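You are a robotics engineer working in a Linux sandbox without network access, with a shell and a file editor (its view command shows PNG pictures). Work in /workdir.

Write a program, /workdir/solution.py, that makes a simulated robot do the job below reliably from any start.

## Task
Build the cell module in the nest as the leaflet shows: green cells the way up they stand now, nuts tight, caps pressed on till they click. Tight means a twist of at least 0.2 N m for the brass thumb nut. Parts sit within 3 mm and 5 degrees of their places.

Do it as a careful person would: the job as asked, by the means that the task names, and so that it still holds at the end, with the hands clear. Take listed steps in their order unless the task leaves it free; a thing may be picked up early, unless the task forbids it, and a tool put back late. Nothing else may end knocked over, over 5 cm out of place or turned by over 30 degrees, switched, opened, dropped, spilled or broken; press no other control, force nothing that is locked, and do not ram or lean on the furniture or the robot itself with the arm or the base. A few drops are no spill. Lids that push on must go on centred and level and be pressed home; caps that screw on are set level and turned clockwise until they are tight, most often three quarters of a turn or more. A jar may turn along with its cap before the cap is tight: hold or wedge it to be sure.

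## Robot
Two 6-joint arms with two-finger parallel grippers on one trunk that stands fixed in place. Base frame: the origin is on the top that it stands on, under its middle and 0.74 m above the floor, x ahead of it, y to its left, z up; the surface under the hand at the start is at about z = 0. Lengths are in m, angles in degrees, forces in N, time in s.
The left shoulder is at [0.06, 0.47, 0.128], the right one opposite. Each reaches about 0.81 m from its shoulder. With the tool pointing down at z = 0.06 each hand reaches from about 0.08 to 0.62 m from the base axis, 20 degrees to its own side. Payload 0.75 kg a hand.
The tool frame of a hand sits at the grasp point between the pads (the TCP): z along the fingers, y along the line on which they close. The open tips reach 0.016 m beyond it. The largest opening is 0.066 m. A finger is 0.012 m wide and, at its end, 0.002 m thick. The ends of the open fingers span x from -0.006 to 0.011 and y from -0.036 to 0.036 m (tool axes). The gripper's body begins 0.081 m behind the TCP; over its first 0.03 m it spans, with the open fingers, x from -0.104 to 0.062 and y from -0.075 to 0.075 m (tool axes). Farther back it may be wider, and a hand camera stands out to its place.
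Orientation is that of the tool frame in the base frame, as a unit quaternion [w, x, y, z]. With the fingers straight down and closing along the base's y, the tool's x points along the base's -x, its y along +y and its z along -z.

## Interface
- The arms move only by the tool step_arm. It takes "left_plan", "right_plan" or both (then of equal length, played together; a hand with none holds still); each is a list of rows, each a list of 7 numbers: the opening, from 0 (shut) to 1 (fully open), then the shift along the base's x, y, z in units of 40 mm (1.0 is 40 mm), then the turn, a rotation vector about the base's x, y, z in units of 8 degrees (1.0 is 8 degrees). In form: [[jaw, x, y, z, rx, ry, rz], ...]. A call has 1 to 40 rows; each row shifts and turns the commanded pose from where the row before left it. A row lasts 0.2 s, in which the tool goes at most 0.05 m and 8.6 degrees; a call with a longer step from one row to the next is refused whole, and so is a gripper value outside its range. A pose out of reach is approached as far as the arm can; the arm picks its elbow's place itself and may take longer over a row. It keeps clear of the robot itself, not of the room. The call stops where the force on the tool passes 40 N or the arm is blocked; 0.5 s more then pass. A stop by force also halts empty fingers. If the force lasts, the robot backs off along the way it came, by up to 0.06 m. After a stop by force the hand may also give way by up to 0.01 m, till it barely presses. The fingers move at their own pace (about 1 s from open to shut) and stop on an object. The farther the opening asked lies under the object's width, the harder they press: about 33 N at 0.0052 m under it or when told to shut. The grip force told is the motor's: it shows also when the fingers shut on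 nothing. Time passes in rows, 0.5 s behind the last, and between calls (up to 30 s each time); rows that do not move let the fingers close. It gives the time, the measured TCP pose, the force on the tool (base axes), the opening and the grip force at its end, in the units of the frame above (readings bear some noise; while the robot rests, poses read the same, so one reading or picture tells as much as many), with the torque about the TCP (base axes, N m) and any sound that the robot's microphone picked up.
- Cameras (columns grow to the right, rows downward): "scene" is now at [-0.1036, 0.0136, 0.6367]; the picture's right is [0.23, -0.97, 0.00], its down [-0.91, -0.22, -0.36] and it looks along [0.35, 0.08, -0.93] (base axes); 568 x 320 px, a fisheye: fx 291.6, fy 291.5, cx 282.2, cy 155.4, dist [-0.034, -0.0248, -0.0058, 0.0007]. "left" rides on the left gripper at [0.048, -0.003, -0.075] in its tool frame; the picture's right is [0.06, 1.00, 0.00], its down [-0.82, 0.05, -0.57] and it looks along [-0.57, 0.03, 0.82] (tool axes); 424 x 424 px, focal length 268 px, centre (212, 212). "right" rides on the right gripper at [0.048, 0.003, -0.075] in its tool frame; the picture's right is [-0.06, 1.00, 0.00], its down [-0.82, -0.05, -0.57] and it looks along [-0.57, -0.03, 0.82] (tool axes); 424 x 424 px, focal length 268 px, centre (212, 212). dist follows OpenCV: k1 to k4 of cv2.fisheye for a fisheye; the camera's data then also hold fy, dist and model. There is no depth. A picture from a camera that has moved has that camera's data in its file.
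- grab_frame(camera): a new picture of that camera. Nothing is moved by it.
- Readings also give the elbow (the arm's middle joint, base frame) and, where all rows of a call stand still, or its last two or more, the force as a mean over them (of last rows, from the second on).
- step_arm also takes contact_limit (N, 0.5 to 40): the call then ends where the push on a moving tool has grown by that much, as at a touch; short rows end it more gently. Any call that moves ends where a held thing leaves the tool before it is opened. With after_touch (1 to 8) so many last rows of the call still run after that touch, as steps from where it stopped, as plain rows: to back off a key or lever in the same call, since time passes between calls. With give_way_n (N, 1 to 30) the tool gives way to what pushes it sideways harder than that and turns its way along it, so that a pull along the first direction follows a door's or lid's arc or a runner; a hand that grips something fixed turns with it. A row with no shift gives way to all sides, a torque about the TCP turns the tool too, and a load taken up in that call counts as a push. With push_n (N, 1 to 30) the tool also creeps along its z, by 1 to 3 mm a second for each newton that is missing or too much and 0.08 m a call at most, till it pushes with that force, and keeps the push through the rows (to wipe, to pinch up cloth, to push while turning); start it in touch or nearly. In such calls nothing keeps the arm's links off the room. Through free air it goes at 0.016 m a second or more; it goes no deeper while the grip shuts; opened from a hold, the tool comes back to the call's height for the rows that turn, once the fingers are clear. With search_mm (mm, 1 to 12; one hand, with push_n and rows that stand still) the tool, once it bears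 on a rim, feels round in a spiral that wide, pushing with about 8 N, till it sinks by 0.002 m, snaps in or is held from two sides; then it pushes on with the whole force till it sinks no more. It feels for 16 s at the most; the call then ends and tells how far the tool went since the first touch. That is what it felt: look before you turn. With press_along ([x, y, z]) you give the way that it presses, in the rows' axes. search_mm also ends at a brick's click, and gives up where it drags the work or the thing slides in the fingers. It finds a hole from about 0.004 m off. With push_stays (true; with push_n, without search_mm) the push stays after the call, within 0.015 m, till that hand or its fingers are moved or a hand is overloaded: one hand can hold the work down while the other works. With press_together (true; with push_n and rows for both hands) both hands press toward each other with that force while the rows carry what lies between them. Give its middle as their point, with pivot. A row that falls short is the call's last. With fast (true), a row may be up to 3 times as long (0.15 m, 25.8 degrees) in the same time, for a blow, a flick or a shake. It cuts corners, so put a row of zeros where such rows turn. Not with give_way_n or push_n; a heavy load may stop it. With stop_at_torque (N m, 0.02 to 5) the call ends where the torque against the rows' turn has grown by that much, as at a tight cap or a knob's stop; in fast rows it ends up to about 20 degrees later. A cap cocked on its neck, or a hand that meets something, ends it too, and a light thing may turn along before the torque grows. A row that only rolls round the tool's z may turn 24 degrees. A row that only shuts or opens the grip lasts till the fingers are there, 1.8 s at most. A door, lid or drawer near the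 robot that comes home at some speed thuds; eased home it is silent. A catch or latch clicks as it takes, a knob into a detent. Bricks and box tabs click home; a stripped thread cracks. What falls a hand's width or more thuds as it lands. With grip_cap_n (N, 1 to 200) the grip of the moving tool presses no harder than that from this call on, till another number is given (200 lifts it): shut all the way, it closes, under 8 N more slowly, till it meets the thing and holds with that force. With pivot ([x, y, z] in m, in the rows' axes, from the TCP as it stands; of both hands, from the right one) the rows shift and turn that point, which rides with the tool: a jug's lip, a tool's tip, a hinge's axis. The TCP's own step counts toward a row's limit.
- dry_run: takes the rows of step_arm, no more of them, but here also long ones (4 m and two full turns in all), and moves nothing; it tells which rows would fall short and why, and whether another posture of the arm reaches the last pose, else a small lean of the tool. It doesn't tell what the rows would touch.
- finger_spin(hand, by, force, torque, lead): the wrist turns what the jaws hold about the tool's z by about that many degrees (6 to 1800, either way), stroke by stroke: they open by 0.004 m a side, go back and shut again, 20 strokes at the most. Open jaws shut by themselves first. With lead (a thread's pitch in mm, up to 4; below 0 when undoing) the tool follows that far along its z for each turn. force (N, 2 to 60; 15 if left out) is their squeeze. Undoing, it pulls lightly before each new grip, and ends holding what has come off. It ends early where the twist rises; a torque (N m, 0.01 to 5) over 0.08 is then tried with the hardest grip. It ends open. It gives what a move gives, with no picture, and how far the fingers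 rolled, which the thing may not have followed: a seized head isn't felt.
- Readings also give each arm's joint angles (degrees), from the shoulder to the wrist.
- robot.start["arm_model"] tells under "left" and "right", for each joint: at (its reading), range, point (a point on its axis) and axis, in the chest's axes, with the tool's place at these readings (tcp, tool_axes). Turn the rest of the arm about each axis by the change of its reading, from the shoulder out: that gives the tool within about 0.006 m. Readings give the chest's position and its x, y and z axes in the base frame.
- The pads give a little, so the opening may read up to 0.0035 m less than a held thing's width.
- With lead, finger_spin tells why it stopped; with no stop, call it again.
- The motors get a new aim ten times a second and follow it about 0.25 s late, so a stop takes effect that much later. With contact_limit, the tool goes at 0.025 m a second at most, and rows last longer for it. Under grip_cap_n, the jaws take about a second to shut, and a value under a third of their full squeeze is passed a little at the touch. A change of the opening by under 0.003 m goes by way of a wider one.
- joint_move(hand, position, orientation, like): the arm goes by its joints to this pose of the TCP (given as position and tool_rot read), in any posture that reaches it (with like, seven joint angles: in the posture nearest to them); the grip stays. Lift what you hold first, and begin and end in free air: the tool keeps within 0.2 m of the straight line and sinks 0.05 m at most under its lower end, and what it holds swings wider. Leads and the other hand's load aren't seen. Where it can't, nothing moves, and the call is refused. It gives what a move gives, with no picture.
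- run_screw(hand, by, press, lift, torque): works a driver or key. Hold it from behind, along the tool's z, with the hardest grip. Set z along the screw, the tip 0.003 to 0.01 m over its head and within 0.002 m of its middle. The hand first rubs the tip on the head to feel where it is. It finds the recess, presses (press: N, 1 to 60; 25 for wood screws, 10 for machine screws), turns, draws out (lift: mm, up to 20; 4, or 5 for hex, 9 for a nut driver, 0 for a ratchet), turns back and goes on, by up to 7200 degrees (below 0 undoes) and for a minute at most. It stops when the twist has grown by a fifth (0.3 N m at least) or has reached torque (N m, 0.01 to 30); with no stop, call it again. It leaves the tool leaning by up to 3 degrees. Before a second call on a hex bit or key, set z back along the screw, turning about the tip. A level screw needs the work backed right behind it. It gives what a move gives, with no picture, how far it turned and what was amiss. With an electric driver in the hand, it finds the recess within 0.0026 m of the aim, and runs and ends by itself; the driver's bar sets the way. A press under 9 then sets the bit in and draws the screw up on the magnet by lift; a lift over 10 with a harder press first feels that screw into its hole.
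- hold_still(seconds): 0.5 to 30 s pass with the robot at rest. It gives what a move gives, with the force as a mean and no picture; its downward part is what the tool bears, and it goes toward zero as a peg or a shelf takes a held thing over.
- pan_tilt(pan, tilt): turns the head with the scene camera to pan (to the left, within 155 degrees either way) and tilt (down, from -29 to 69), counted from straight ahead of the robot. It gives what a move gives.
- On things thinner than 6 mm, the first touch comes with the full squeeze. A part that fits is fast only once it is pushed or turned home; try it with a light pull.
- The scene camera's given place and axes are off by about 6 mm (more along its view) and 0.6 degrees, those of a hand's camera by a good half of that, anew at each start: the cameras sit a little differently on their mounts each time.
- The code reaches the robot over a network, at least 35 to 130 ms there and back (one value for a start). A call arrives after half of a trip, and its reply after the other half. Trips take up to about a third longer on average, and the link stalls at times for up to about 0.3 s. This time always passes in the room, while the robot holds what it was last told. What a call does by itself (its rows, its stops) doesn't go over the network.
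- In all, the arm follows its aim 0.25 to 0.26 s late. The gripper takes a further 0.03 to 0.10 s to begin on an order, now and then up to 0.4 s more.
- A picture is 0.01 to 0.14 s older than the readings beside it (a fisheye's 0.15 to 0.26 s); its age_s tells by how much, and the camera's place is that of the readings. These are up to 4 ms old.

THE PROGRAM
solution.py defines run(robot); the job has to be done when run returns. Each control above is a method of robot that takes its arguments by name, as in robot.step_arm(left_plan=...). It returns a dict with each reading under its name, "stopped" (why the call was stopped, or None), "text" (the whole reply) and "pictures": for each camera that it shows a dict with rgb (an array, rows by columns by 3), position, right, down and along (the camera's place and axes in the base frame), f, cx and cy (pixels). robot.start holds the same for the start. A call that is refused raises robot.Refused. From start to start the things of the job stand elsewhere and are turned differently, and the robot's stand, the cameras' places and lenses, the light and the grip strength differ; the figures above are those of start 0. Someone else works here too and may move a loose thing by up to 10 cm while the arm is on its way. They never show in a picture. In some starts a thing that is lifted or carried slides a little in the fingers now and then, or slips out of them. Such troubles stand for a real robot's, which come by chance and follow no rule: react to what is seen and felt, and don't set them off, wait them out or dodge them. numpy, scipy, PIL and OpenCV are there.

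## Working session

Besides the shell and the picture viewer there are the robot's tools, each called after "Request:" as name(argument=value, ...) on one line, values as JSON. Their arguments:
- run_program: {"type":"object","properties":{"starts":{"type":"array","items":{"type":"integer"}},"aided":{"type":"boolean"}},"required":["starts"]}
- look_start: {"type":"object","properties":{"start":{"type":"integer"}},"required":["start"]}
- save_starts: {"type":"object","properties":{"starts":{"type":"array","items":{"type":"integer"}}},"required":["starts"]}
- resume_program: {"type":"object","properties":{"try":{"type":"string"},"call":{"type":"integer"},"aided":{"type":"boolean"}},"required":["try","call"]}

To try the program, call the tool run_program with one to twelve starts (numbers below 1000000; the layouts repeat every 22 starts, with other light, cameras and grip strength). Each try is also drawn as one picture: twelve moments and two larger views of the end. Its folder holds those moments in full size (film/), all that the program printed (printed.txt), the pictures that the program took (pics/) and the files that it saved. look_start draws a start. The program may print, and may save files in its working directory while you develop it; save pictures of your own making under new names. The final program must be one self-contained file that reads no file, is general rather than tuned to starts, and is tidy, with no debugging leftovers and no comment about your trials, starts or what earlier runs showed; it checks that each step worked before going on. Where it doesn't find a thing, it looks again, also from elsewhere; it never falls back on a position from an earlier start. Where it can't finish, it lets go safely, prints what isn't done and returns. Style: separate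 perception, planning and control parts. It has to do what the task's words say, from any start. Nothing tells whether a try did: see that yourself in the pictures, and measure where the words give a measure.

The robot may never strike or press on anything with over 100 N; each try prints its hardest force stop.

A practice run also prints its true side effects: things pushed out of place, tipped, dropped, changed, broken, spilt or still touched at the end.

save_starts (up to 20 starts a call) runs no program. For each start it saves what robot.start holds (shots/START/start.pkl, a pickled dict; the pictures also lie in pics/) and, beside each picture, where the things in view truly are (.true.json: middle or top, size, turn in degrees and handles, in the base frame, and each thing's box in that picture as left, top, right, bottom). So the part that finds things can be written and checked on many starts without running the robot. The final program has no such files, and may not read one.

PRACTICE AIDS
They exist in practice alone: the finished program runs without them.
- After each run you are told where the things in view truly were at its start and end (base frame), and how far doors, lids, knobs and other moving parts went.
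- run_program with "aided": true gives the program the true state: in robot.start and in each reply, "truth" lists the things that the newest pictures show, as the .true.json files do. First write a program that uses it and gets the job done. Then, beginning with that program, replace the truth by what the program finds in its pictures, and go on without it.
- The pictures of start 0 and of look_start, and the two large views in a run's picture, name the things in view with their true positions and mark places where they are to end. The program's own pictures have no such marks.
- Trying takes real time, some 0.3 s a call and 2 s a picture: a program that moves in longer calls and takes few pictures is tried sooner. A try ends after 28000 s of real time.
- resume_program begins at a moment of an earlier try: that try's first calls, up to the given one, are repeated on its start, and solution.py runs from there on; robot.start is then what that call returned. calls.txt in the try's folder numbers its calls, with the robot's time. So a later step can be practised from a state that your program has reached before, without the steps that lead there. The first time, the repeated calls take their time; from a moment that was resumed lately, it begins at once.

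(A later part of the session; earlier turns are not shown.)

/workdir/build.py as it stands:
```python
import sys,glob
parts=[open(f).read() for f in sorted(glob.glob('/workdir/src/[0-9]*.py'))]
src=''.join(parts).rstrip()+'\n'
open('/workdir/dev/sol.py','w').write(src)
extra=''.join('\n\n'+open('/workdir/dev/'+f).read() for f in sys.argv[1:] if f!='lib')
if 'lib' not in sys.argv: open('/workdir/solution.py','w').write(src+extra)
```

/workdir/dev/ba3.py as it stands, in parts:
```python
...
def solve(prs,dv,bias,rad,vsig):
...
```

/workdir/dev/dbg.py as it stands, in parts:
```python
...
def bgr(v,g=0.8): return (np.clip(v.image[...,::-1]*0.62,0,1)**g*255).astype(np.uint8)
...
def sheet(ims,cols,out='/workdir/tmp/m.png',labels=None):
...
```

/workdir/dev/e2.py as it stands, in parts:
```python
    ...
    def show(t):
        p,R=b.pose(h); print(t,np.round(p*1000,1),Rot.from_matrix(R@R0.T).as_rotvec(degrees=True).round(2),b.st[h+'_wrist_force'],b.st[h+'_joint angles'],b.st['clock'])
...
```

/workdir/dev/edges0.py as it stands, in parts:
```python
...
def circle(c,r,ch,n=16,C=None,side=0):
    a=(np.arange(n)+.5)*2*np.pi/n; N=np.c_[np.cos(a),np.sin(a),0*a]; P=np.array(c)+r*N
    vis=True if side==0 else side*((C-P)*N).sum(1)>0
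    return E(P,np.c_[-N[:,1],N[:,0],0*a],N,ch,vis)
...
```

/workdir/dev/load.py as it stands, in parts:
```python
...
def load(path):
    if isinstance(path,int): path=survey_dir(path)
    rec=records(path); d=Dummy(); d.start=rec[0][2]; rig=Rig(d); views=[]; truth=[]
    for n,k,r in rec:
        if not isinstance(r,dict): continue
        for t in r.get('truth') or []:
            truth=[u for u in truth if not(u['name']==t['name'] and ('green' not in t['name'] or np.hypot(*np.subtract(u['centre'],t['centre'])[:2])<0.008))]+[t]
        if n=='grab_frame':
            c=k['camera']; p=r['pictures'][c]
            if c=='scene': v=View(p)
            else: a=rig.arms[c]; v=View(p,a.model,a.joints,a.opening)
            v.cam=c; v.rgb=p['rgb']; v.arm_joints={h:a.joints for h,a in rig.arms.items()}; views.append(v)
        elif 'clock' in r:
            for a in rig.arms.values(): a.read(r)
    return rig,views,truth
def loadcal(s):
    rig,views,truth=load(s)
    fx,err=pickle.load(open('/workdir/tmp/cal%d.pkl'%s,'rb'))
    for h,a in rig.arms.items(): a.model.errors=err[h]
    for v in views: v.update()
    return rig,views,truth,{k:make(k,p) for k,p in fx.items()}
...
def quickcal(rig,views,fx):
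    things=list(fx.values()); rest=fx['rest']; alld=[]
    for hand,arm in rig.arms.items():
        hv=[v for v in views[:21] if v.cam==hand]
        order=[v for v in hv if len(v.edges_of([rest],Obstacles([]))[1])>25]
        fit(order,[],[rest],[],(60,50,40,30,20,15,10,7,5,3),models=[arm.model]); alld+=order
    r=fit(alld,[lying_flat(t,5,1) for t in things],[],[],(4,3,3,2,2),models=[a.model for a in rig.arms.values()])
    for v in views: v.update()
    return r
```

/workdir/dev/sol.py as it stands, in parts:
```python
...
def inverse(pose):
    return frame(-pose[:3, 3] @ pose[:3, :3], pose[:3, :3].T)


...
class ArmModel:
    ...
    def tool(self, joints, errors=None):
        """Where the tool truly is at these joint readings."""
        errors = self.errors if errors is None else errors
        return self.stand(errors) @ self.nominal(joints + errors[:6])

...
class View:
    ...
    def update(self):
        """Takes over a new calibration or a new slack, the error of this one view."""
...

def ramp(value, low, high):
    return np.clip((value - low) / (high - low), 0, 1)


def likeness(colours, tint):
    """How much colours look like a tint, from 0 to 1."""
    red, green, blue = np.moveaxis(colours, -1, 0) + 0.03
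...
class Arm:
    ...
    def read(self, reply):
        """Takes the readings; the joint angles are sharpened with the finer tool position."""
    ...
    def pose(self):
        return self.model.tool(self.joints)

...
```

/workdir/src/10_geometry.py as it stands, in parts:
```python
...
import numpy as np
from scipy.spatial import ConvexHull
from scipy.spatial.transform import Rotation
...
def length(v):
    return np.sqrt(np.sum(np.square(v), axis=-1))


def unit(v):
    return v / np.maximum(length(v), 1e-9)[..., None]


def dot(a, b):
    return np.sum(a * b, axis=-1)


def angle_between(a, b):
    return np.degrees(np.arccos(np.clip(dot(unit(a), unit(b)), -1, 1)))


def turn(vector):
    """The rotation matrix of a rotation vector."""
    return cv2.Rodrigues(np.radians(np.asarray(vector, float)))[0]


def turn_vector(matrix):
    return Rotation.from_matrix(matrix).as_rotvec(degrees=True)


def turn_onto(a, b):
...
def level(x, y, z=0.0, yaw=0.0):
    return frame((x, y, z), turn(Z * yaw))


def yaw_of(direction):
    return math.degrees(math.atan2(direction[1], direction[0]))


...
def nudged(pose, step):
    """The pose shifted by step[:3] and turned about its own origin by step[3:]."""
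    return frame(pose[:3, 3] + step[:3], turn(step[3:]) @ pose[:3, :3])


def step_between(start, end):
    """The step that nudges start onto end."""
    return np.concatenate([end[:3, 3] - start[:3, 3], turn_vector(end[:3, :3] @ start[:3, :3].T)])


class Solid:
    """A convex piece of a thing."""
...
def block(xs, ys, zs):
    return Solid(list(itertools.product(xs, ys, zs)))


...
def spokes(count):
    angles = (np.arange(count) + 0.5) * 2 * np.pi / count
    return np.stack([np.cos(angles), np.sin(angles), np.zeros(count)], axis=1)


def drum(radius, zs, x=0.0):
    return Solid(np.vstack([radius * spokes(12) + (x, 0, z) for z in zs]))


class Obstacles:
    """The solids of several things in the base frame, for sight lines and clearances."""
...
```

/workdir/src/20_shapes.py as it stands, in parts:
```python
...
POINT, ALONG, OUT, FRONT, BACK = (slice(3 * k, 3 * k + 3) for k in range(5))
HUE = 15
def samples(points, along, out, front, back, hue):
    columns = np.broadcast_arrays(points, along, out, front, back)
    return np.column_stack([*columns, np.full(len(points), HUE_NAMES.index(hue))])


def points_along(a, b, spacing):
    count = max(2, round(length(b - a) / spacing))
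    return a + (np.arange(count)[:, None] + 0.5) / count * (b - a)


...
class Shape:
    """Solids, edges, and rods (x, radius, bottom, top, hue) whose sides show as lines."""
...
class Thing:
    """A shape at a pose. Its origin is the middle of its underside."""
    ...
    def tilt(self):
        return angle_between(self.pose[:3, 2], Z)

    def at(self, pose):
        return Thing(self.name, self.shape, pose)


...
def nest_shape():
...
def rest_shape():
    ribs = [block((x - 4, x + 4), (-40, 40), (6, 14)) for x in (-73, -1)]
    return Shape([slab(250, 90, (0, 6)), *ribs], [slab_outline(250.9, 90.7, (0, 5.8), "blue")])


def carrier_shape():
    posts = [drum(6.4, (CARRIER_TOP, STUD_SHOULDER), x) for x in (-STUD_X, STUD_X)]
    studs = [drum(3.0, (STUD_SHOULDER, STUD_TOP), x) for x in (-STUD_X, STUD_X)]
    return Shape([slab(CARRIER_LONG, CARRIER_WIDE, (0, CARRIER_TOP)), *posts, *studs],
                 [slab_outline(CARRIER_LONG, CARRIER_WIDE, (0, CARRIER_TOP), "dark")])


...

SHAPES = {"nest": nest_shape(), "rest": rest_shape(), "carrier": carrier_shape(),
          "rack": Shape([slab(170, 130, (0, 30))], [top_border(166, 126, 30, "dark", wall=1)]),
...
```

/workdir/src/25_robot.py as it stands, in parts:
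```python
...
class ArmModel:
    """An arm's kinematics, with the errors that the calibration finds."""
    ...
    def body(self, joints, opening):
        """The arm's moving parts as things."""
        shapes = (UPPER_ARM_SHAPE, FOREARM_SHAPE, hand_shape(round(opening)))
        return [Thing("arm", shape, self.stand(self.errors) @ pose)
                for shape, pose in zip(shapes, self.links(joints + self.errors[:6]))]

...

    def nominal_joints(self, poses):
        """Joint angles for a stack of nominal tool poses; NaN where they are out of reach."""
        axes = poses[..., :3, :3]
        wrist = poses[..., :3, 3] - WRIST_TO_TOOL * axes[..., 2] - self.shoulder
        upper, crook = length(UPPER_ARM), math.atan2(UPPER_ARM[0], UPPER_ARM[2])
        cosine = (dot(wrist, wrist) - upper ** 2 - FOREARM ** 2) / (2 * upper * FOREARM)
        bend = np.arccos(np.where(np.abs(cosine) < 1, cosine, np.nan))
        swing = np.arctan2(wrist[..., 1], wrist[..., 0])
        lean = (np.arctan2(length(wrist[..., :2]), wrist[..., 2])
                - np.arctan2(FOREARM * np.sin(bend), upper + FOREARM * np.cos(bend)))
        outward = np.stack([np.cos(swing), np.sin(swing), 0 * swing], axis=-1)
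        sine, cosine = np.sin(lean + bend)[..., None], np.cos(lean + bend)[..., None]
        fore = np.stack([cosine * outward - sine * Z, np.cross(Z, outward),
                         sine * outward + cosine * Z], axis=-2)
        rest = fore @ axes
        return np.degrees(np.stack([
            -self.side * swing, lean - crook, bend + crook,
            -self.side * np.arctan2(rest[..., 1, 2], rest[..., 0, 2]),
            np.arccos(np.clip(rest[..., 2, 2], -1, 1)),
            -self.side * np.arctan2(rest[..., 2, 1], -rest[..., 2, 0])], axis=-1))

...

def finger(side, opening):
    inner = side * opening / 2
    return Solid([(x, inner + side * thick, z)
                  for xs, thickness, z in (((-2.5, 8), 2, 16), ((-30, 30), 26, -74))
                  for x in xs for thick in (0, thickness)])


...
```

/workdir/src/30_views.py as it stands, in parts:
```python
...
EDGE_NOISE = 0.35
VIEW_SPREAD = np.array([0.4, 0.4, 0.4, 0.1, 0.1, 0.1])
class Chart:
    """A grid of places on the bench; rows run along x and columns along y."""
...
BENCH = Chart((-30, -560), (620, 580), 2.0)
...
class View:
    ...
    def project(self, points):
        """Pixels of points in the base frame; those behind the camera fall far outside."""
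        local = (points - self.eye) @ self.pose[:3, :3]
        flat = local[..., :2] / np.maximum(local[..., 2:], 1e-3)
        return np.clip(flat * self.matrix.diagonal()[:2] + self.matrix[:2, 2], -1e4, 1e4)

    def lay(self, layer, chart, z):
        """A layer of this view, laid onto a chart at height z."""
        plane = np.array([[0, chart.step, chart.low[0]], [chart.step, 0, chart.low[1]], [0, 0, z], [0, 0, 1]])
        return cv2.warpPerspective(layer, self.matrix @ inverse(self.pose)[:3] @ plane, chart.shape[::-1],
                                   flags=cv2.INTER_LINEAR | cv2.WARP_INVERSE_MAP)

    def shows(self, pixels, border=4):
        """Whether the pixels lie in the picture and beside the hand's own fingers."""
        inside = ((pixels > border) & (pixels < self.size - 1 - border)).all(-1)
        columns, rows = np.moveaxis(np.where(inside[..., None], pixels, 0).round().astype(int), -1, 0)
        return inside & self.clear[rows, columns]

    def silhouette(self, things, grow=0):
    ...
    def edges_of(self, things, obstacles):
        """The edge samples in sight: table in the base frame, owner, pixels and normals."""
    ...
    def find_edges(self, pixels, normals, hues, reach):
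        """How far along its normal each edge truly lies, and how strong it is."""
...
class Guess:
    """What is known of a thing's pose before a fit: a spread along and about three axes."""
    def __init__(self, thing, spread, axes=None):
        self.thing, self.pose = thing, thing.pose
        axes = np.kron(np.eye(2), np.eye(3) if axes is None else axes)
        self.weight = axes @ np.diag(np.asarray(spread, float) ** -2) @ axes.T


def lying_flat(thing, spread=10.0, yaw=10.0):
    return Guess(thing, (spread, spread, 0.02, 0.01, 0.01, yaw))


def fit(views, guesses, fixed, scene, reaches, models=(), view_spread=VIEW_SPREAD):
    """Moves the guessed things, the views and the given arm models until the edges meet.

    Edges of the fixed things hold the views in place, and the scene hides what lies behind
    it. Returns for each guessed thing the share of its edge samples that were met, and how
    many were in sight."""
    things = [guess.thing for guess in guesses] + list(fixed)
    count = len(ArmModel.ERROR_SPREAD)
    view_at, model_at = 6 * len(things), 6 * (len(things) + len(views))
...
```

View /workdir/tmp/m.png

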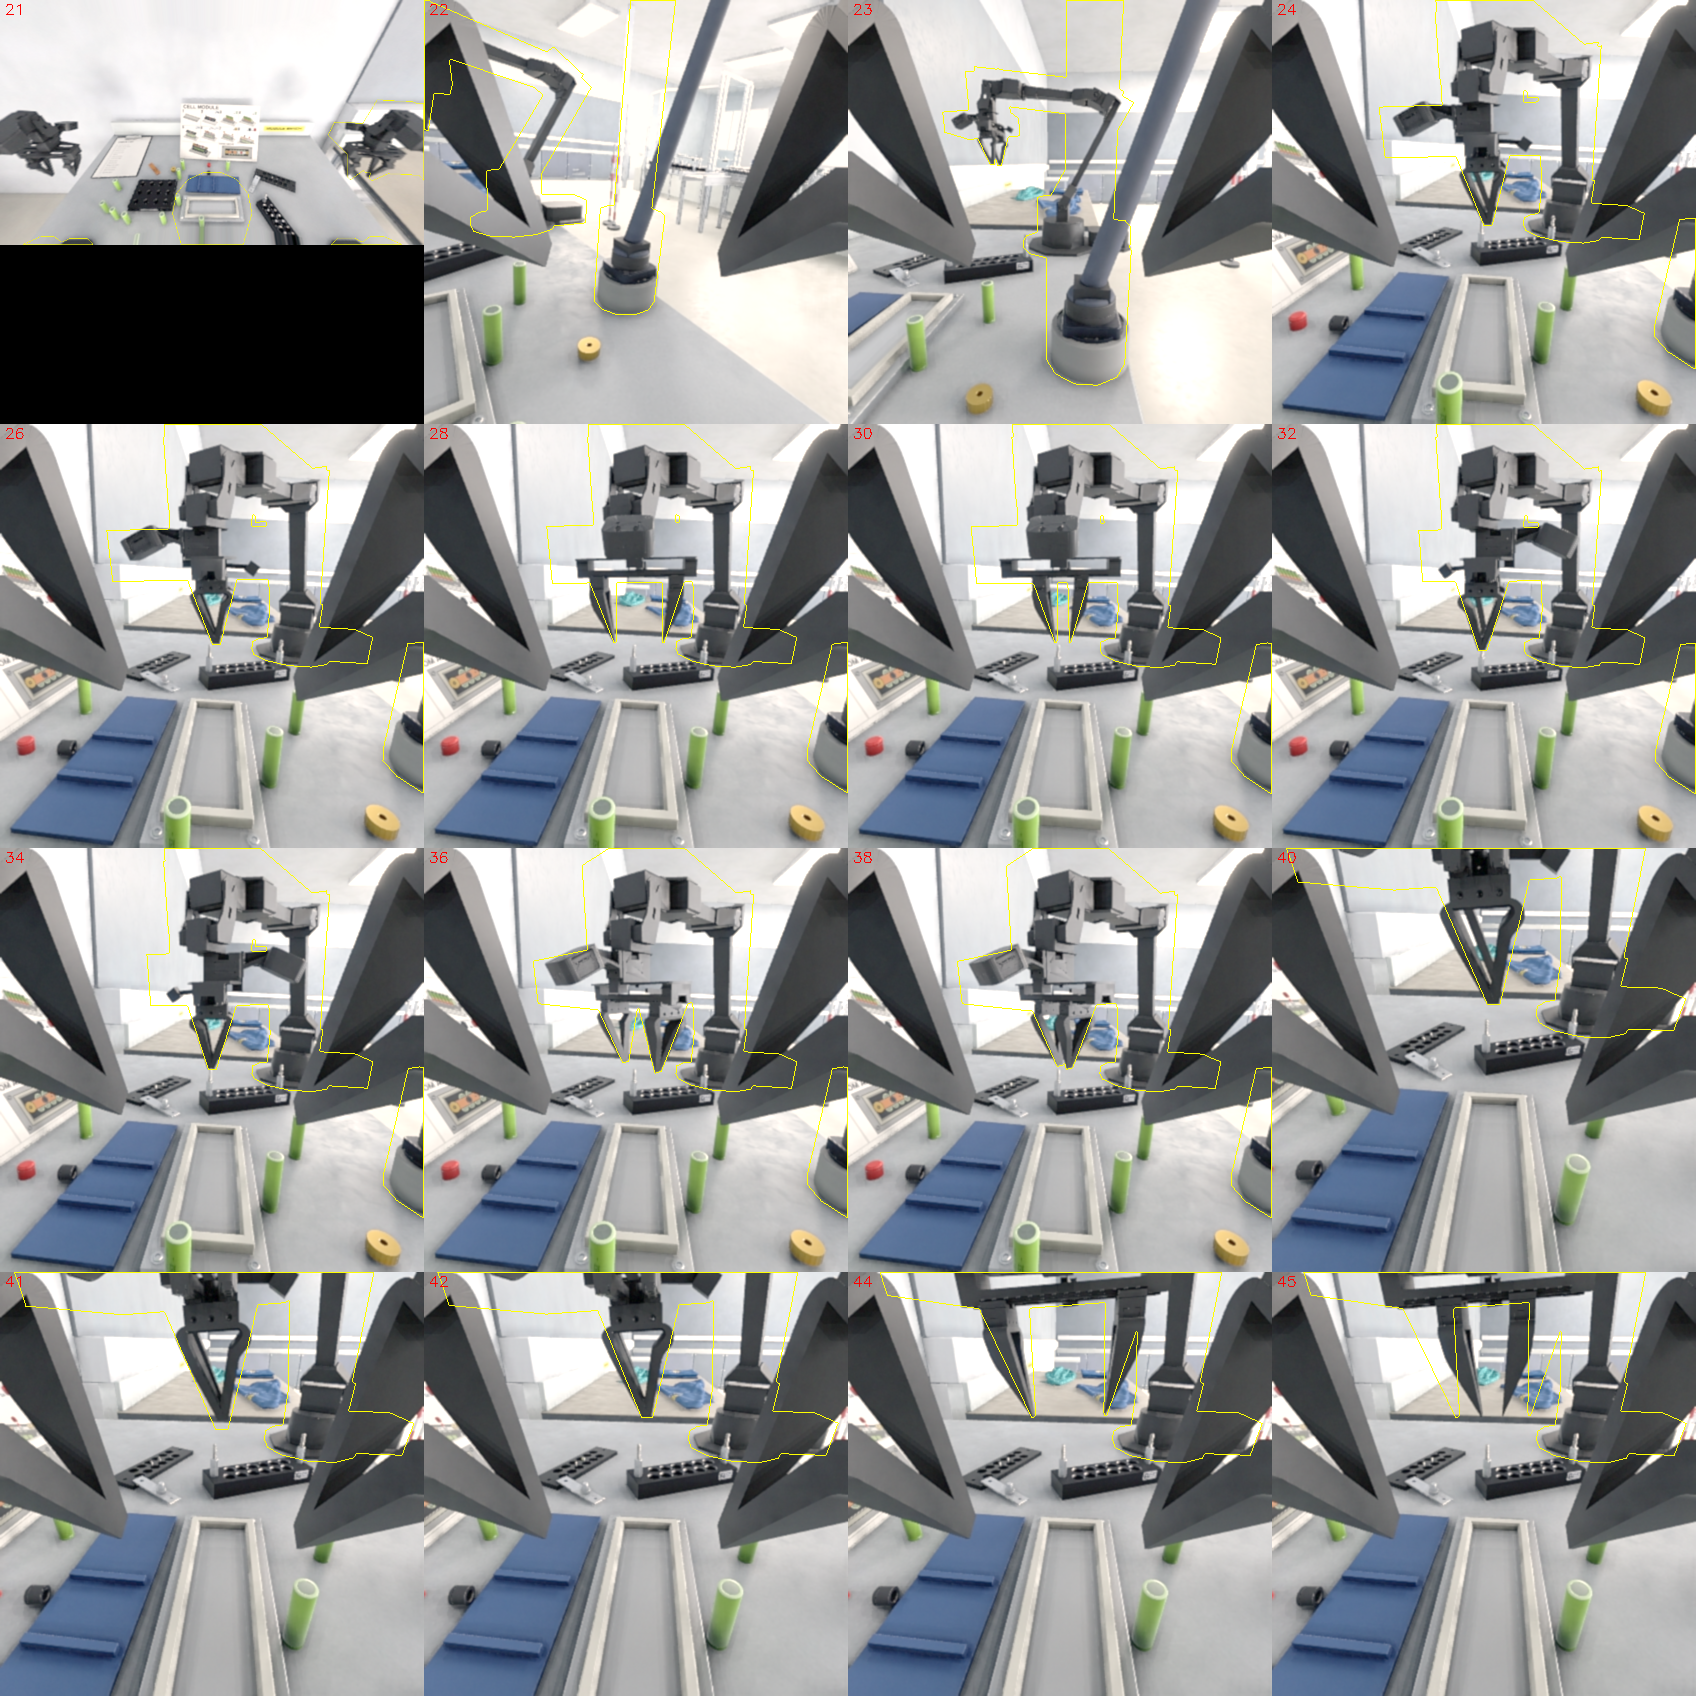

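```bash
cd /workdir/dev && cat >> load.py <<'E'
def onplane(v,o,a,b,ar,br,S=4,grid=10,g=0.6,lab=20):
    """picture on plane o+a*u+b*w, u in ar (to the right), w in br (downwards)"""
    n,m=int((ar[1]-ar[0])*S),int((br[1]-br[0])*S); o2=o+a*ar[0]+b*br[0]
    H=v.matrix@inverse(v.pose)[:3]@np.array([[*a/S,0],[*b/S,0],[*o2,1]]).T
    im=cv2.warpPerspective(bgr(v,g),H,(n,m),flags=cv2.INTER_CUBIC|cv2.WARP_INVERSE_MAP); ov=im.copy()
    for u in range(int(np.ceil(ar[0]/grid)*grid),int(ar[1]),grid):
        x=int(round((u-ar[0])*S)); cv2.line(ov,(x,0),(x,m),(0,255,255) if u else (0,0,255),1)
        if u%lab==0: cv2.putText(im,str(u),(x+1,m-3),0,.35,(0,0,255),1)
    for w in range(int(np.ceil(br[0]/grid)*grid),int(br[1]),grid):
        y=int(round((w-br[0])*S)); cv2.line(ov,(0,y),(n,y),(0,255,255) if w else (0,0,255),1)
        if w%lab==0: cv2.putText(im,str(w),(1,y-1),0,.35,(0,0,255),1)
    return cv2.addWeighted(im,.75,ov,.25,0)
E
cat > g2.py <<'E'
from load import *
s=6
rig,views,truth=load('/workdir/runs/010_start%d'%s)
for h,e in pickle.load(open('../tmp/g%d.pkl'%s,'rb')).items(): rig.arms[h].model.errors=e
for v in views: v.update()
R=rig.arms['right'].model
def T(k): return R.tool(views[k].arm_joints['right'])
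ims=[]
t=T(26); ims.append(onplane(views[26],t[:3,3],t[:3,0],t[:3,2],(-120,80),(-260,30),S=2.7))
t=T(28); ims.append(onplane(views[28],t[:3,3],t[:3,1],t[:3,2],(-100,100),(-260,30),S=2.7))
ims.append(onplane(views[23],np.zeros(3),X,-Z,(-200,100),(-420,20),S=1.78,grid=20,lab=40))
t=T(42); ims.append(onplane(views[42],t[:3,3],t[:3,0],t[:3,2],(-45,45),(-100,30),S=6,grid=5,lab=10))
t=T(44); ims.append(onplane(views[44],t[:3,3],t[:3,1],t[:3,2],(-15,75),(-100,30),S=6,grid=5,lab=10))
t=T(45); ims.append(onplane(views[45],t[:3,3],t[:3,1],t[:3,2],(-45,45),(-100,30),S=6,grid=5,lab=10))
print([ (k,views[k].arm_joints['right']) for k in (44,45)], views[27].opening, views[31].opening)
sheet(ims,3)
E
python g2.py
```

```text
[(44, array([ 61.75,  22.4 ,  68.12,  -0.02,  90.92, -28.15])), (45, array([ 61.74,  22.4 ,  68.11,  -0.03,  90.92, -28.1 ]))] 18.700000000000003 18.5
```

View /workdir/tmp/m.png

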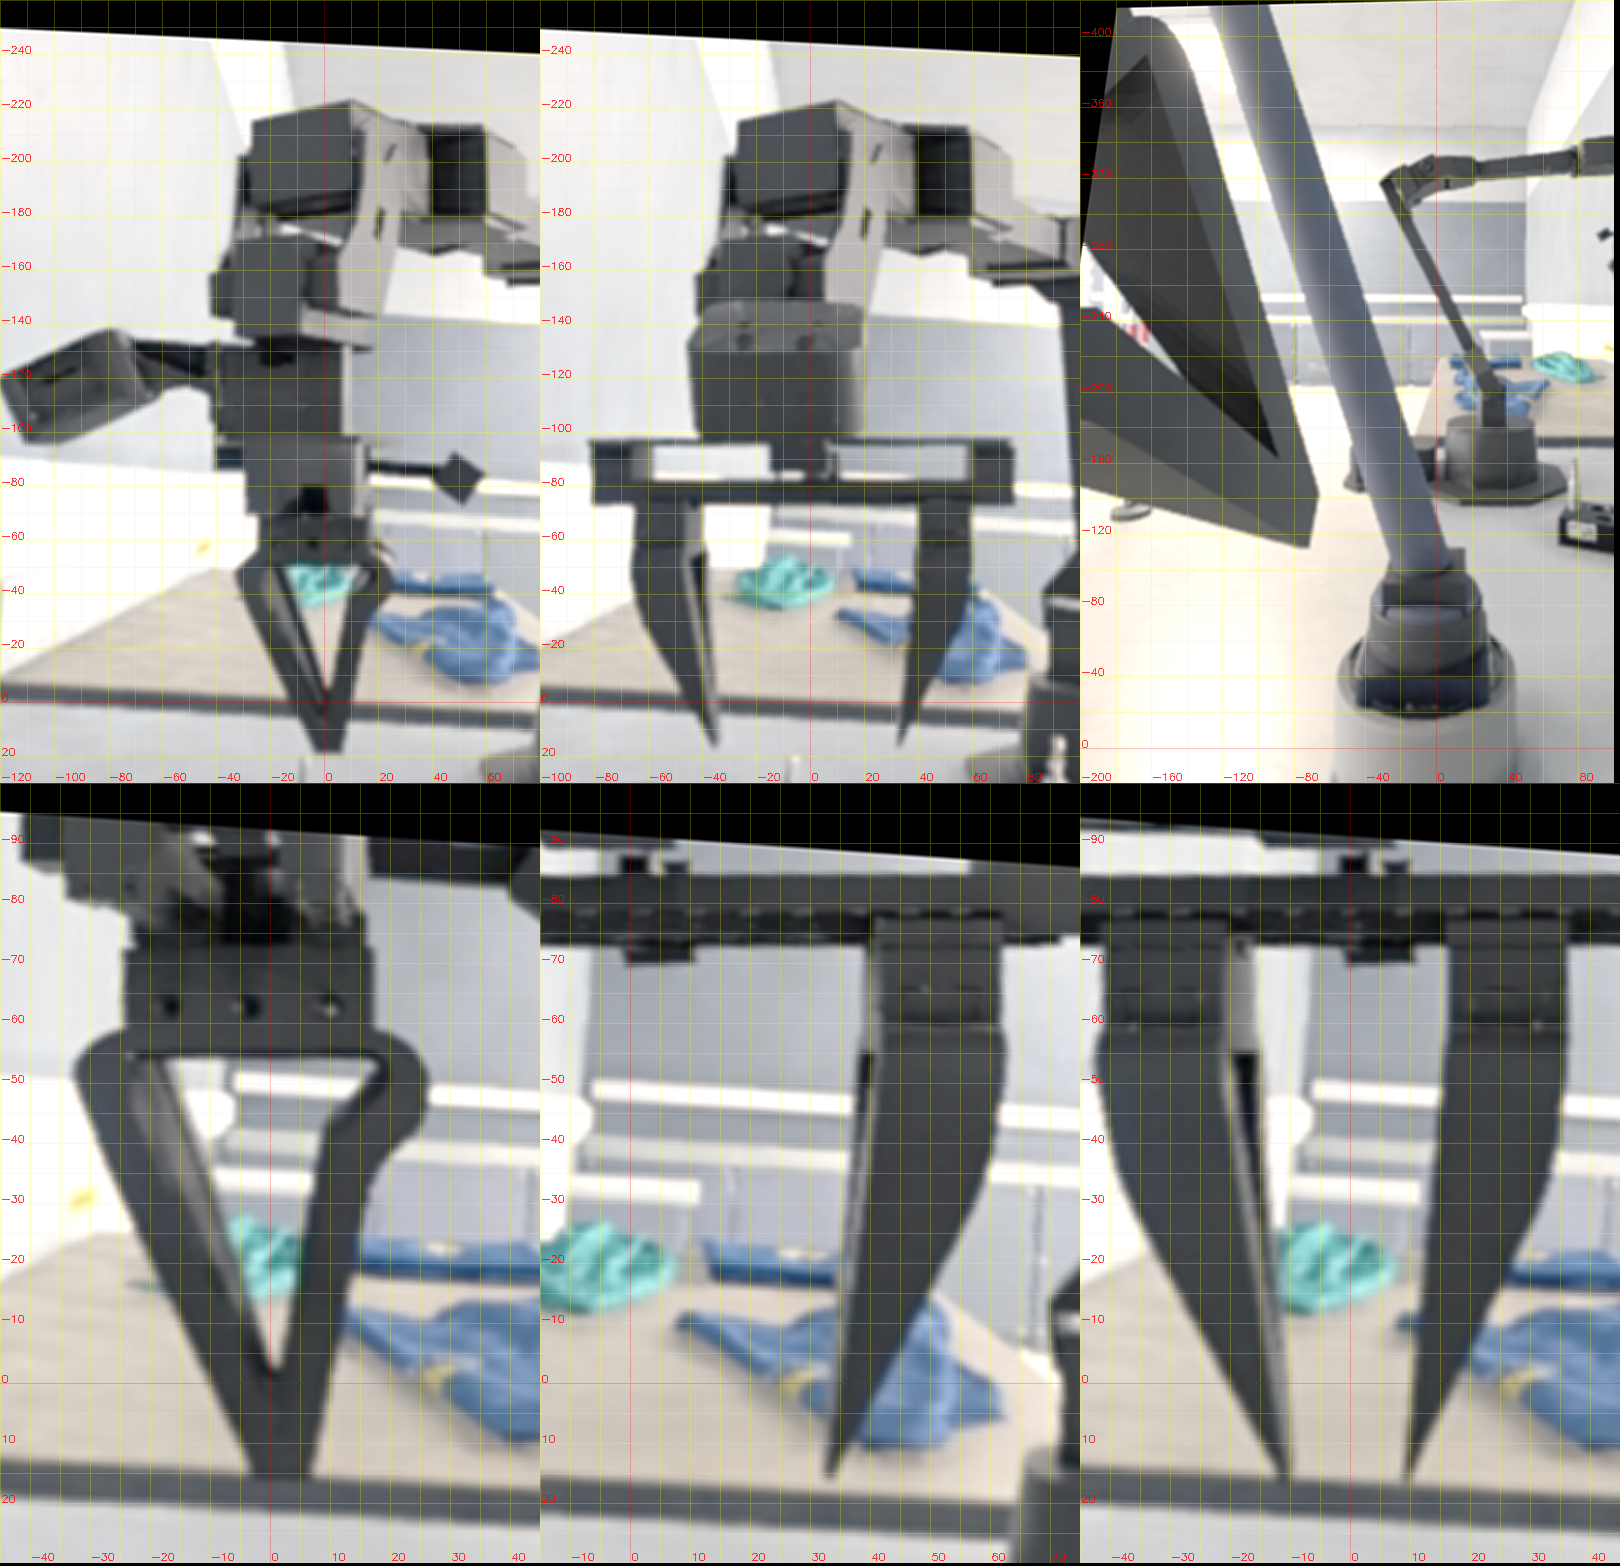

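```bash
cd /workdir && python - <<'E'
s=open('src/25_robot.py').read()
s=s[:s.index('def finger(side')]
s+='''# Sections of a finger: z, its span in x, and its span outwards from the opening.
FINGER = ((16, (-2.5, 7.5), (0, 1.5)), (-30, (-23, 20), (3.2, 24.5)),
          (-50, (-32, 25.4), (4.7, 28)), (-74, (-25, 18), (6.5, 28)))
TIP = FINGER[0][0]
PALM = [block((-31, 17), (-78, 78), (-97, -73)), block((-43, 20), (-30, 30), (-134, -97)),
        block((-118, -43), (-26, 26), (-138, -97)), block((17, 58), (-12, 12), (-93, -73)),
        block((-45, 45), (-45, 45), (-228, -134))]


@functools.cache
def fingers_shape(opening):
    return Shape([Solid([(x, side * (opening / 2 + y), z) for z, xs, ys in FINGER for x in xs for y in ys])
                  for side in (-1, 1)])


@functools.cache
def hand_shape(opening):
    return Shape([*PALM, *fingers_shape(opening).solids])


UPPER_ARM_SHAPE = Shape([block((-25, 25), (-55, 55), (-30, 325)), block((0, 90), (-55, 55), (265, 335))])
FOREARM_SHAPE = Shape([block((-30, 30), (-50, 50), (-30, 320))])
ARM_STAND = Shape([drum(110, (0, 16)), drum(68, (16, 150)), block((-200, 0), (-50, 50), (0, 75))])
MAST = Shape([drum(52, (0, 65)), drum(40, (65, 112)),
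              Solid(np.vstack([20 * spokes(12) + end for end in ((-5, 0, 100), (-140, 0, 500))]))])
STANDS = [Thing("mast", MAST, np.eye(4)), *(Thing("stand", ARM_STAND, level(60, y)) for y in (-470, 470))]


'''
open('src/25_robot.py','w').write(s)

s=open('src/20_shapes.py').read()
s=s.replace('''def carrier_shape():''','''def leaflet_shape():
    """The leaning board with the leaflet. Its origin is the middle of its front foot."""
    section = ((0, 0), (175, 0), (175, 290))
    foot = points_along(-210 * X, 210 * X, 10.0)
    return Shape([Solid([(x, y, z) for x in (-212, 212) for y, z in section])],
                 [samples(foot + Z, X, -Y, Z, -Z, "light")])


def carrier_shape():''')
s=s.replace('''SHAPES = {"nest": nest_shape(), "rest": rest_shape(), "carrier": carrier_shape(),''','''SHAPES = {"nest": nest_shape(), "rest": rest_shape(), "leaflet": leaflet_shape(), "carrier": carrier_shape(),''')
open('src/20_shapes.py','w').write(s)

s=open('src/30_views.py').read()
s=s[:s.index('def fit(views')]
s+='''class Matches:
    """The edges of some things in one view: how far off they are, and how that changes
    when a thing or the view is nudged."""

    def __init__(self, view, things, scene, reach):
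        table, self.owners, pixels, normals = view.edges_of(things, Obstacles([*scene, *view.others]))
        self.misses, strengths = view.find_edges(pixels, normals, table[:, HUE].astype(int), reach)
        self.weights = (ramp(strengths, 0.012, 0.07) / (EDGE_NOISE * reach) ** 2
                        / (1 + (self.misses / (0.3 * reach)) ** 2) ** 2)
        self.met = ramp(strengths, 0.012, 0.03) * ramp(np.abs(self.misses), 1.3, 0.5)
        points = table[:, POINT]
        slopes = np.stack([dot(view.project(points + 0.01 * axis) - pixels, normals) / 0.01
                           for axis in (X, Y, Z)], axis=1)
        origins = np.array([thing.pose[:3, 3] for thing in things])[self.owners]
        self.of_thing = np.hstack([slopes, np.radians(np.cross(points - origins, slopes))])
        self.of_view = -np.hstack([slopes, np.radians(np.cross(points - view.eye, slopes))])


def agreement(views, things, scene):
    """For each thing the share of its edges that the views confirm, and how many they show."""
    met, seen = np.zeros(len(things)), np.zeros(len(things))
    for view in views:
        matches = Matches(view, things, scene, 2)
        np.add.at(met, matches.owners, matches.met)
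        np.add.at(seen, matches.owners, 1)
    return met / np.maximum(seen, 1), seen


def fit(views, guesses, scene, reaches):
    """Moves each guessed thing until its edges meet those in the views. The scene hides what
    lies behind it, and each reach (pixels) is one round."""
    things = [guess.thing for guess in guesses]
    for reach in reaches:
        normal = np.array([guess.weight for guess in guesses])
        gradient = np.array([guess.pull() for guess in guesses])
        for view in views:
            matches = Matches(view, things, scene, reach)
            weighted = matches.of_thing * matches.weights[:, None]
            np.add.at(normal, matches.owners, weighted[:, :, None] * matches.of_thing[:, None])
            np.add.at(gradient, matches.owners, weighted * matches.misses[:, None])
        for thing, step in zip(things, np.linalg.solve(normal, gradient[..., None])[..., 0]):
            thing.pose = nudged(thing.pose, step)


def adjust(views, guesses, scene, reaches, models=(), view_spread=VIEW_SPREAD):
    """Like fit, but the views and the given arm models move along with the things."""
    things = [guess.thing for guess in guesses]
    count = len(ArmModel.ERROR_SPREAD)
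    view_at, model_at = 6 * len(things), 6 * (len(things) + len(views))
    for reach in reaches:
        normal = block_diag(*(guess.weight for guess in guesses), *(np.diag(view_spread ** -2.0) for _ in views),
                            *(np.diag(model.ERROR_SPREAD ** -2) for model in models))
        gradient = np.concatenate([*(guess.pull() for guess in guesses),
                                   *(-view.slack / view_spread ** 2 for view in views),
                                   *(-model.errors / model.ERROR_SPREAD ** 2 for model in models)])
        for number, view in enumerate(views):
            matches = Matches(view, things, scene, reach)
            rows = np.zeros((len(matches.owners), len(gradient)))
            np.put_along_axis(rows, 6 * matches.owners[:, None] + np.arange(6), matches.of_thing, 1)
            rows[:, view_at + 6 * number:][:, :6] = matches.of_view
            if view.model in models:
                effects = matches.of_view @ view.model.effects(view.joints)
                rows[:, model_at + count * models.index(view.model):][:, :count] = effects
            used = np.flatnonzero(rows.any(0))
            weighted = rows[:, used] * matches.weights[:, None]
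            normal[np.ix_(used, used)] += weighted.T @ rows[:, used]
            gradient[used] += weighted.T @ matches.misses
        step = np.linalg.solve(normal, gradient)
        for number, thing in enumerate(things):
            thing.pose = nudged(thing.pose, step[6 * number:][:6])
        for number, model in enumerate(models):
            model.errors = model.errors + step[model_at + count * number:][:count]
        for number, view in enumerate(views):
            view.slack = view.slack + step[view_at + 6 * number:][:6]
            view.update()


'''
s=s.replace('''        self.weight = axes @ np.diag(np.asarray(spread, float) ** -2) @ axes.T
''','''        self.weight = axes @ np.diag(np.asarray(spread, float) ** -2) @ axes.T

    def pull(self):
        return self.weight @ step_between(self.thing.pose, self.pose)
''')
s=s.replace('''def lying_flat(thing, spread=10.0, yaw=10.0):
    return Guess(thing, (spread, spread, 0.02, 0.01, 0.01, yaw))
''','''def sliding(thing, spread=10.0, yaw=10.0):
    """The thing keeps its height and its tilt."""
    return Guess(thing, (spread, spread, 0.02, 0.01, 0.01, yaw))


def floating(thing, spread=10.0, angle=20.0):
    return Guess(thing, [spread] * 3 + [angle] * 3)
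''')
s=s.replace('''    def shows(self''','''    def bench_weight(self):
        """How much each pixel tells about the bench: steep and near sight lines count most."""
        pixels = np.dstack([*np.indices(self.size[::-1], np.float32)[::-1], np.ones(self.size[::-1], np.float32)])
        down = -unit(pixels @ (self.pose[:3, :3] @ np.linalg.inv(self.matrix)).T)[..., 2]
        return (self.clear * ramp(down, 0.3, 0.55) * down * 300 / self.eye[2]).astype(np.float32)

    def shows(self''')
open('src/30_views.py','w').write(s)

s=open('src/25_robot.py').read()
s=s.replace('''    def nominal_joints(self''','''    def effects(self, joints):
        """How the camera is nudged by one unit of each error."""
        camera = self.camera(joints)
        return np.transpose([step_between(camera, self.camera(joints, self.errors + change))
                             for change in 0.01 * np.eye(len(self.errors))]) / 0.01

    def nominal_joints(self''')
open('src/25_robot.py','w').write(s)
s=open('src/10_geometry.py').read()
s=s.replace("from scipy.spatial import ConvexHull","from scipy.linalg import block_diag\nfrom scipy.spatial import ConvexHull")
s=s.replace('''def angle_between''','''def ramp(value, low, high):
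    """0 at low, 1 at high, and linear between."""
    return np.clip((value - low) / (high - low), 0, 1)


def angle_between''')
s=s.replace('''def turn_vector(matrix):
    return Rotation.from_matrix(matrix).as_rotvec(degrees=True)''','''def turn_vector(matrix):
    sine = (matrix - matrix.T)[[2, 0, 1], [1, 2, 0]] / 2
    angle = math.degrees(math.atan2(length(sine), (np.trace(matrix) - 1) / 2))
    return unit(sine) * angle if angle < 170 else Rotation.from_matrix(matrix).as_rotvec(degrees=True)''')
open('src/10_geometry.py','w').write(s)
E
cat > src/35_finding.py <<'E'
# ======================================================================================
# Perception: finding the things on the bench
# ======================================================================================


def dark_spots(image):
    """How much darker each pixel is than a small ring all around it."""
    bright = image.max(2) + 0.15
    spots = np.zeros_like(bright)
    for radius in (3, 4.5, 7):
        around = np.zeros((17, 17), np.uint8)
        around[tuple((8 + radius * spokes(12)[:, :2]).round().astype(int).T)] = 1
        spots = np.maximum(spots, 1 - bright / cv2.erode(bright, around))
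    return cv2.GaussianBlur(cv2.dilate(ramp(spots, 0.05, 0.25), np.ones((2, 2))), (0, 0), 0.8)


def likeness(image, tint):
    """How much each pixel looks like a tint, from 0 to 1."""
    red, green, blue = np.moveaxis(image, -1, 0) + 0.03
    if tint == "spot":
        return dark_spots(image)
    if tint == "dark":
        return ramp(np.maximum(np.maximum(red, green), blue), 0.55, 0.4) * ramp(blue - red, 0.2, 0.12)
    if tint == "paper":
        return ramp(red, 1.1, 1.25)
    if tint == "blue":
        return ramp(blue / red, 1.3, 1.6) * ramp(blue, 0.2, 0.3)
    if tint == "cream":
        return ramp(red / blue, 1.04, 1.12) * ramp(red / blue, 1.5, 1.35) * ramp(green, 0.8, 1.0)
    if tint == "green":
        return ramp(green / blue, 1.25, 1.5) * ramp(green / red, 1.0, 1.1) * ramp(green, 0.2, 0.3)
    warm = ramp(red / blue, 1.35, 1.7) * ramp(red, 0.2, 0.3)
    yellowness = (green - blue) / np.maximum(red - blue, 1e-3)
    if tint == "brass":
        return warm * ramp(yellowness, 0.5, 0.6) * ramp(yellowness, 1.05, 0.95)
    if tint == "copper":
        return warm * ramp(yellowness, 0.14, 0.22) * ramp(yellowness, 0.6, 0.5)
    return warm * ramp(yellowness, 0.2, 0.12)


def oblong(long, wide, yaw, reach, step):
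    """A mask of a rectangle on a grid."""
    steps = step * np.arange(-math.ceil(reach / step), math.ceil(reach / step) + 1)
    local = np.stack(np.meshgrid(steps, steps, indexing="ij"), axis=-1) @ turn(Z * yaw)[:2, :2]
    return np.prod(ramp(np.array([long, wide]) / 2 - np.abs(local), -step / 2, step / 2), axis=-1)


def peaks(scores, chart, least, apart):
    """The peaks in a stack of score maps, best first: score, map number, x and y."""
    best, found = scores.max(0), []
    places = chart.points(0)[..., :2]
    while best.max() > least and len(found) < 40:
        row, column = np.unravel_index(best.argmax(), best.shape)
        found.append((best[row, column], scores[:, row, column].argmax(), *places[row, column]))
        cv2.circle(best, (int(column), int(row)), round(apart / chart.step), 0, -1)
    return found


class Finder:
    """Lays several views over a part of the bench and proposes poses of things there."""

    def __init__(self, views, area=BENCH):
        self.views, self.fine, self.coarse = views, area, Chart(area.low, area.high, 4.0)
        self.weights = [view.bench_weight() & 1 if False else view.bench_weight() for view in views]

    def overheads(self, tint, heights, chart, hidden=()):
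        """For each height, the share of the views that show the tint at each place."""
        layers = []
        for view, weight in zip(self.views, self.weights):
            weight = weight * ~view.silhouette([*STANDS, *view.others, *hidden], 1)
            layers.append(np.dstack([weight * likeness(view.image, tint), weight]).astype(np.float32))
        sums = np.array([sum(view.lay(layer, chart, z) for view, layer in zip(self.views, layers))
                         for z in heights])
        return sums[..., 0] / (sums[..., 1] + 0.15)

    def oblongs(self, tint, z, size, yaws, least, hidden=(), border=None, band=10.0):
        """Poses of rectangles that have the tint (or whose border has), unlike their surroundings."""
        chart = self.coarse if size[0] > 100 else self.fine
        overhead, scores = self.overheads(tint, [z], chart, hidden)[0], []
        reach = math.hypot(*size) / 2 + 1.5 * band
        for yaw in yaws:
            inside = oblong(*size, yaw, reach, chart.step)
            around = oblong(*np.add(size, 2 * band), yaw, reach, chart.step) - inside
            if border:
                hollow = oblong(*np.subtract(size, 2 * border), yaw, reach, chart.step)
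                inside, around = inside - hollow, around + hollow
            kernel = (inside / inside.sum() - around / around.sum()).astype(np.float32)
            scores.append(cv2.filter2D(overhead, -1, kernel, borderType=cv2.BORDER_CONSTANT))
        return [level(x, y, 0, yaws[turned]) for _, turned, x, y in peaks(np.array(scores), chart, least, size[1])]

    def lumps(self, tint, heights, radius, least, hidden=()):
        """The middles of small lumps of a tint."""
        scores = np.array([cv2.GaussianBlur(overhead, (0, 0), 0.5 * radius / self.fine.step)
                           for overhead in self.overheads(tint, heights, self.fine, hidden)])
        return [np.array([x, y, heights[k]]) for _, k, x, y in peaks(scores, self.fine, least, 2 * radius + 3)]

    def columns(self, tint, heights, least, hidden=()):
        """The feet of upright columns of a tint."""
        scores = cv2.GaussianBlur(self.overheads(tint, heights, self.fine, hidden).mean(0), (0, 0), 2.0)
        return [np.array([x, y, 0.0]) for _, _, x, y in peaks(scores[None], self.fine, least, 17)]


E
sed -i 's/\[view.bench_weight() & 1 if False else view.bench_weight() for view in views\]/[view.bench_weight() for view in views]/' src/35_finding.py
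python build.py lib
cd dev && python - <<'E'
s=open('load.py').read()
s=s.replace("v.cam=c; v.rgb","v.others=[t for h,a in rig.arms.items() if h!=c for t in a.model.body(a.joints,a.opening)]\n            v.cam=c; v.rgb")
s=s.replace("fit(order,[],[rest],[],(60,50,40,30,20,15,10,7,5,3),models=[arm.model])","adjust(order,[sliding(rest,.1,.1)],[],(60,50,40,30,20,15,10,7,5,3),models=[arm.model])")
s=s.replace("r=fit(alld,[lying_flat(t,5,1) for t in things],[],[],(4,3,3,2,2),","r=adjust(alld,[sliding(t,5,1) for t in things],things,(4,3,3,2,2),")
open('load.py','w').write(s)
E
cat > f1.py <<'E'
from load import *
ims=[]
for s in map(int,sys.argv[1:]):
    rig,views,truth,fx=loadcal(s); t=time.time()
    F=Finder(views[1:]); print('init',time.time()-t)
    lf=F.oblongs('paper',0,(420,40),np.arange(-102,-77,2.),0.1,band=20)
    print(time.time()-t,[(p[:2,3],yaw_of(p[:3,0])) for p in lf],fx['nest'].pose[:2,3])
    row=[F.overheads('paper',[0],BENCH)[0],F.overheads('dark',[15],BENCH)[0],F.overheads('green',[15,35,45,55],BENCH).mean(0),F.overheads('spot',np.arange(3,37,3),BENCH).max(0)]
    c=np.dstack([F.overheads(k,[8,14,20,28],BENCH).max(0) for k in ('copper','brass','red')])
    print(time.time()-t)
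    ims+=[(np.clip(r[::-1,::-1],0,1)*255).astype(np.uint8) for r in [row[0],row[1],c,row[2],row[3]]]+[cv2.resize(bgr(views[0]),(571,330))]
sheet(ims,3)
E
python f1.py 15 19
```

```text
init 0.32985401153564453
0.6782660484313965 [(array([558., -52.]), -90.0), (array([ -14., -264.]), -90.0), (array([ -14., -220.]), -90.0), (array([ -14., -176.]), -90.0), (array([558.,  -8.]), -90.0), (array([558., -96.]), -90.0), (array([558.,  36.]), -92.0), (array([602., -56.]), -90.0), (array([454., 412.]), -88.0), (array([450., 480.]), -88.0), (array([458., 288.]), -88.0), (array([ -10., -136.]), -92.0), (array([454., 368.]), -88.0), (array([ -14., -308.]), -90.0), (array([578., 280.]), -96.00000000000001), (array([-10., -92.]), -92.0), (array([594., 408.]), -92.0), (array([598., 484.]), -92.0), (array([ 558., -140.]), -90.0), (array([602.,  -4.]), -90.0), (array([462., 328.]), -84.0), (array([602.,  40.]), -90.0), (array([570., 148.]), -98.0), (array([574., 236.]), -96.00000000000001), (array([ 602., -168.]), -90.0), (array([ -6., -52.]), -92.0), (array([ -18., -348.]), -92.0), (array([ 602., -100.]), -90.0), (array([-10., 268.]), -88.0), (array([ -6., 180.]), -88.0), (array([ 558., -184.]), -90.0), (array([-10., 224.]), -88.0), (array([570., 444.]), -78.0), (array([598., 316.]), -90.0), (array([598., 368.]), -90.0), (array([570., 192.]), -96.00000000000001), (array([558.,  80.]), -90.0), (array([558., 488.]), -78.0), (array([602., 112.]), -90.0), (array([462., 248.]), -86.0)] [ 272.44 -104.29]
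4.647417783737183
init 0.34145045280456543
0.7989065647125244 [(array([598., -52.]), -90.0), (array([598., -96.]), -90.0), (array([598.,  -8.]), -90.0), (array([ 598., -140.]), -88.0), (array([350., 292.]), -86.0), (array([346., 348.]), -86.0), (array([338., 464.]), -86.0), (array([342., 396.]), -86.0), (array([ 450., -116.]), -88.0), (array([598.,  36.]), -90.0), (array([ -14., -268.]), -90.0), (array([ -14., -224.]), -90.0), (array([ -14., -180.]), -90.0), (array([446., -56.]), -88.0), (array([446., -12.]), -88.0), (array([442.,  28.]), -88.0), (array([ 598., -184.]), -90.0), (array([-10., 184.]), -90.0), (array([-10., 228.]), -90.0), (array([-10., 272.]), -90.0), (array([ -14., -312.]), -90.0), (array([-14., 340.]), -88.0), (array([334., 504.]), -86.0), (array([ 598., -228.]), -90.0), (array([ 450., -160.]), -88.0), (array([ 14., 308.]), -100.0), (array([-14., 144.]), -96.00000000000001), (array([586., 292.]), -84.0), (array([598., 140.]), -90.0), (array([ -10., -140.]), -92.0), (array([ -10., -352.]), -88.0), (array([354., 252.]), -86.0), (array([ 26., 348.]), -102.0), (array([602.,  76.]), -92.0), (array([582., 332.]), -84.0), (array([ 450., -204.]), -88.0), (array([ 598., -272.]), -90.0), (array([578., 392.]), -80.0), (array([558., 488.]), -78.0), (array([570., 432.]), -78.0)] [ 167.86 -101.12]
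4.865137577056885
```

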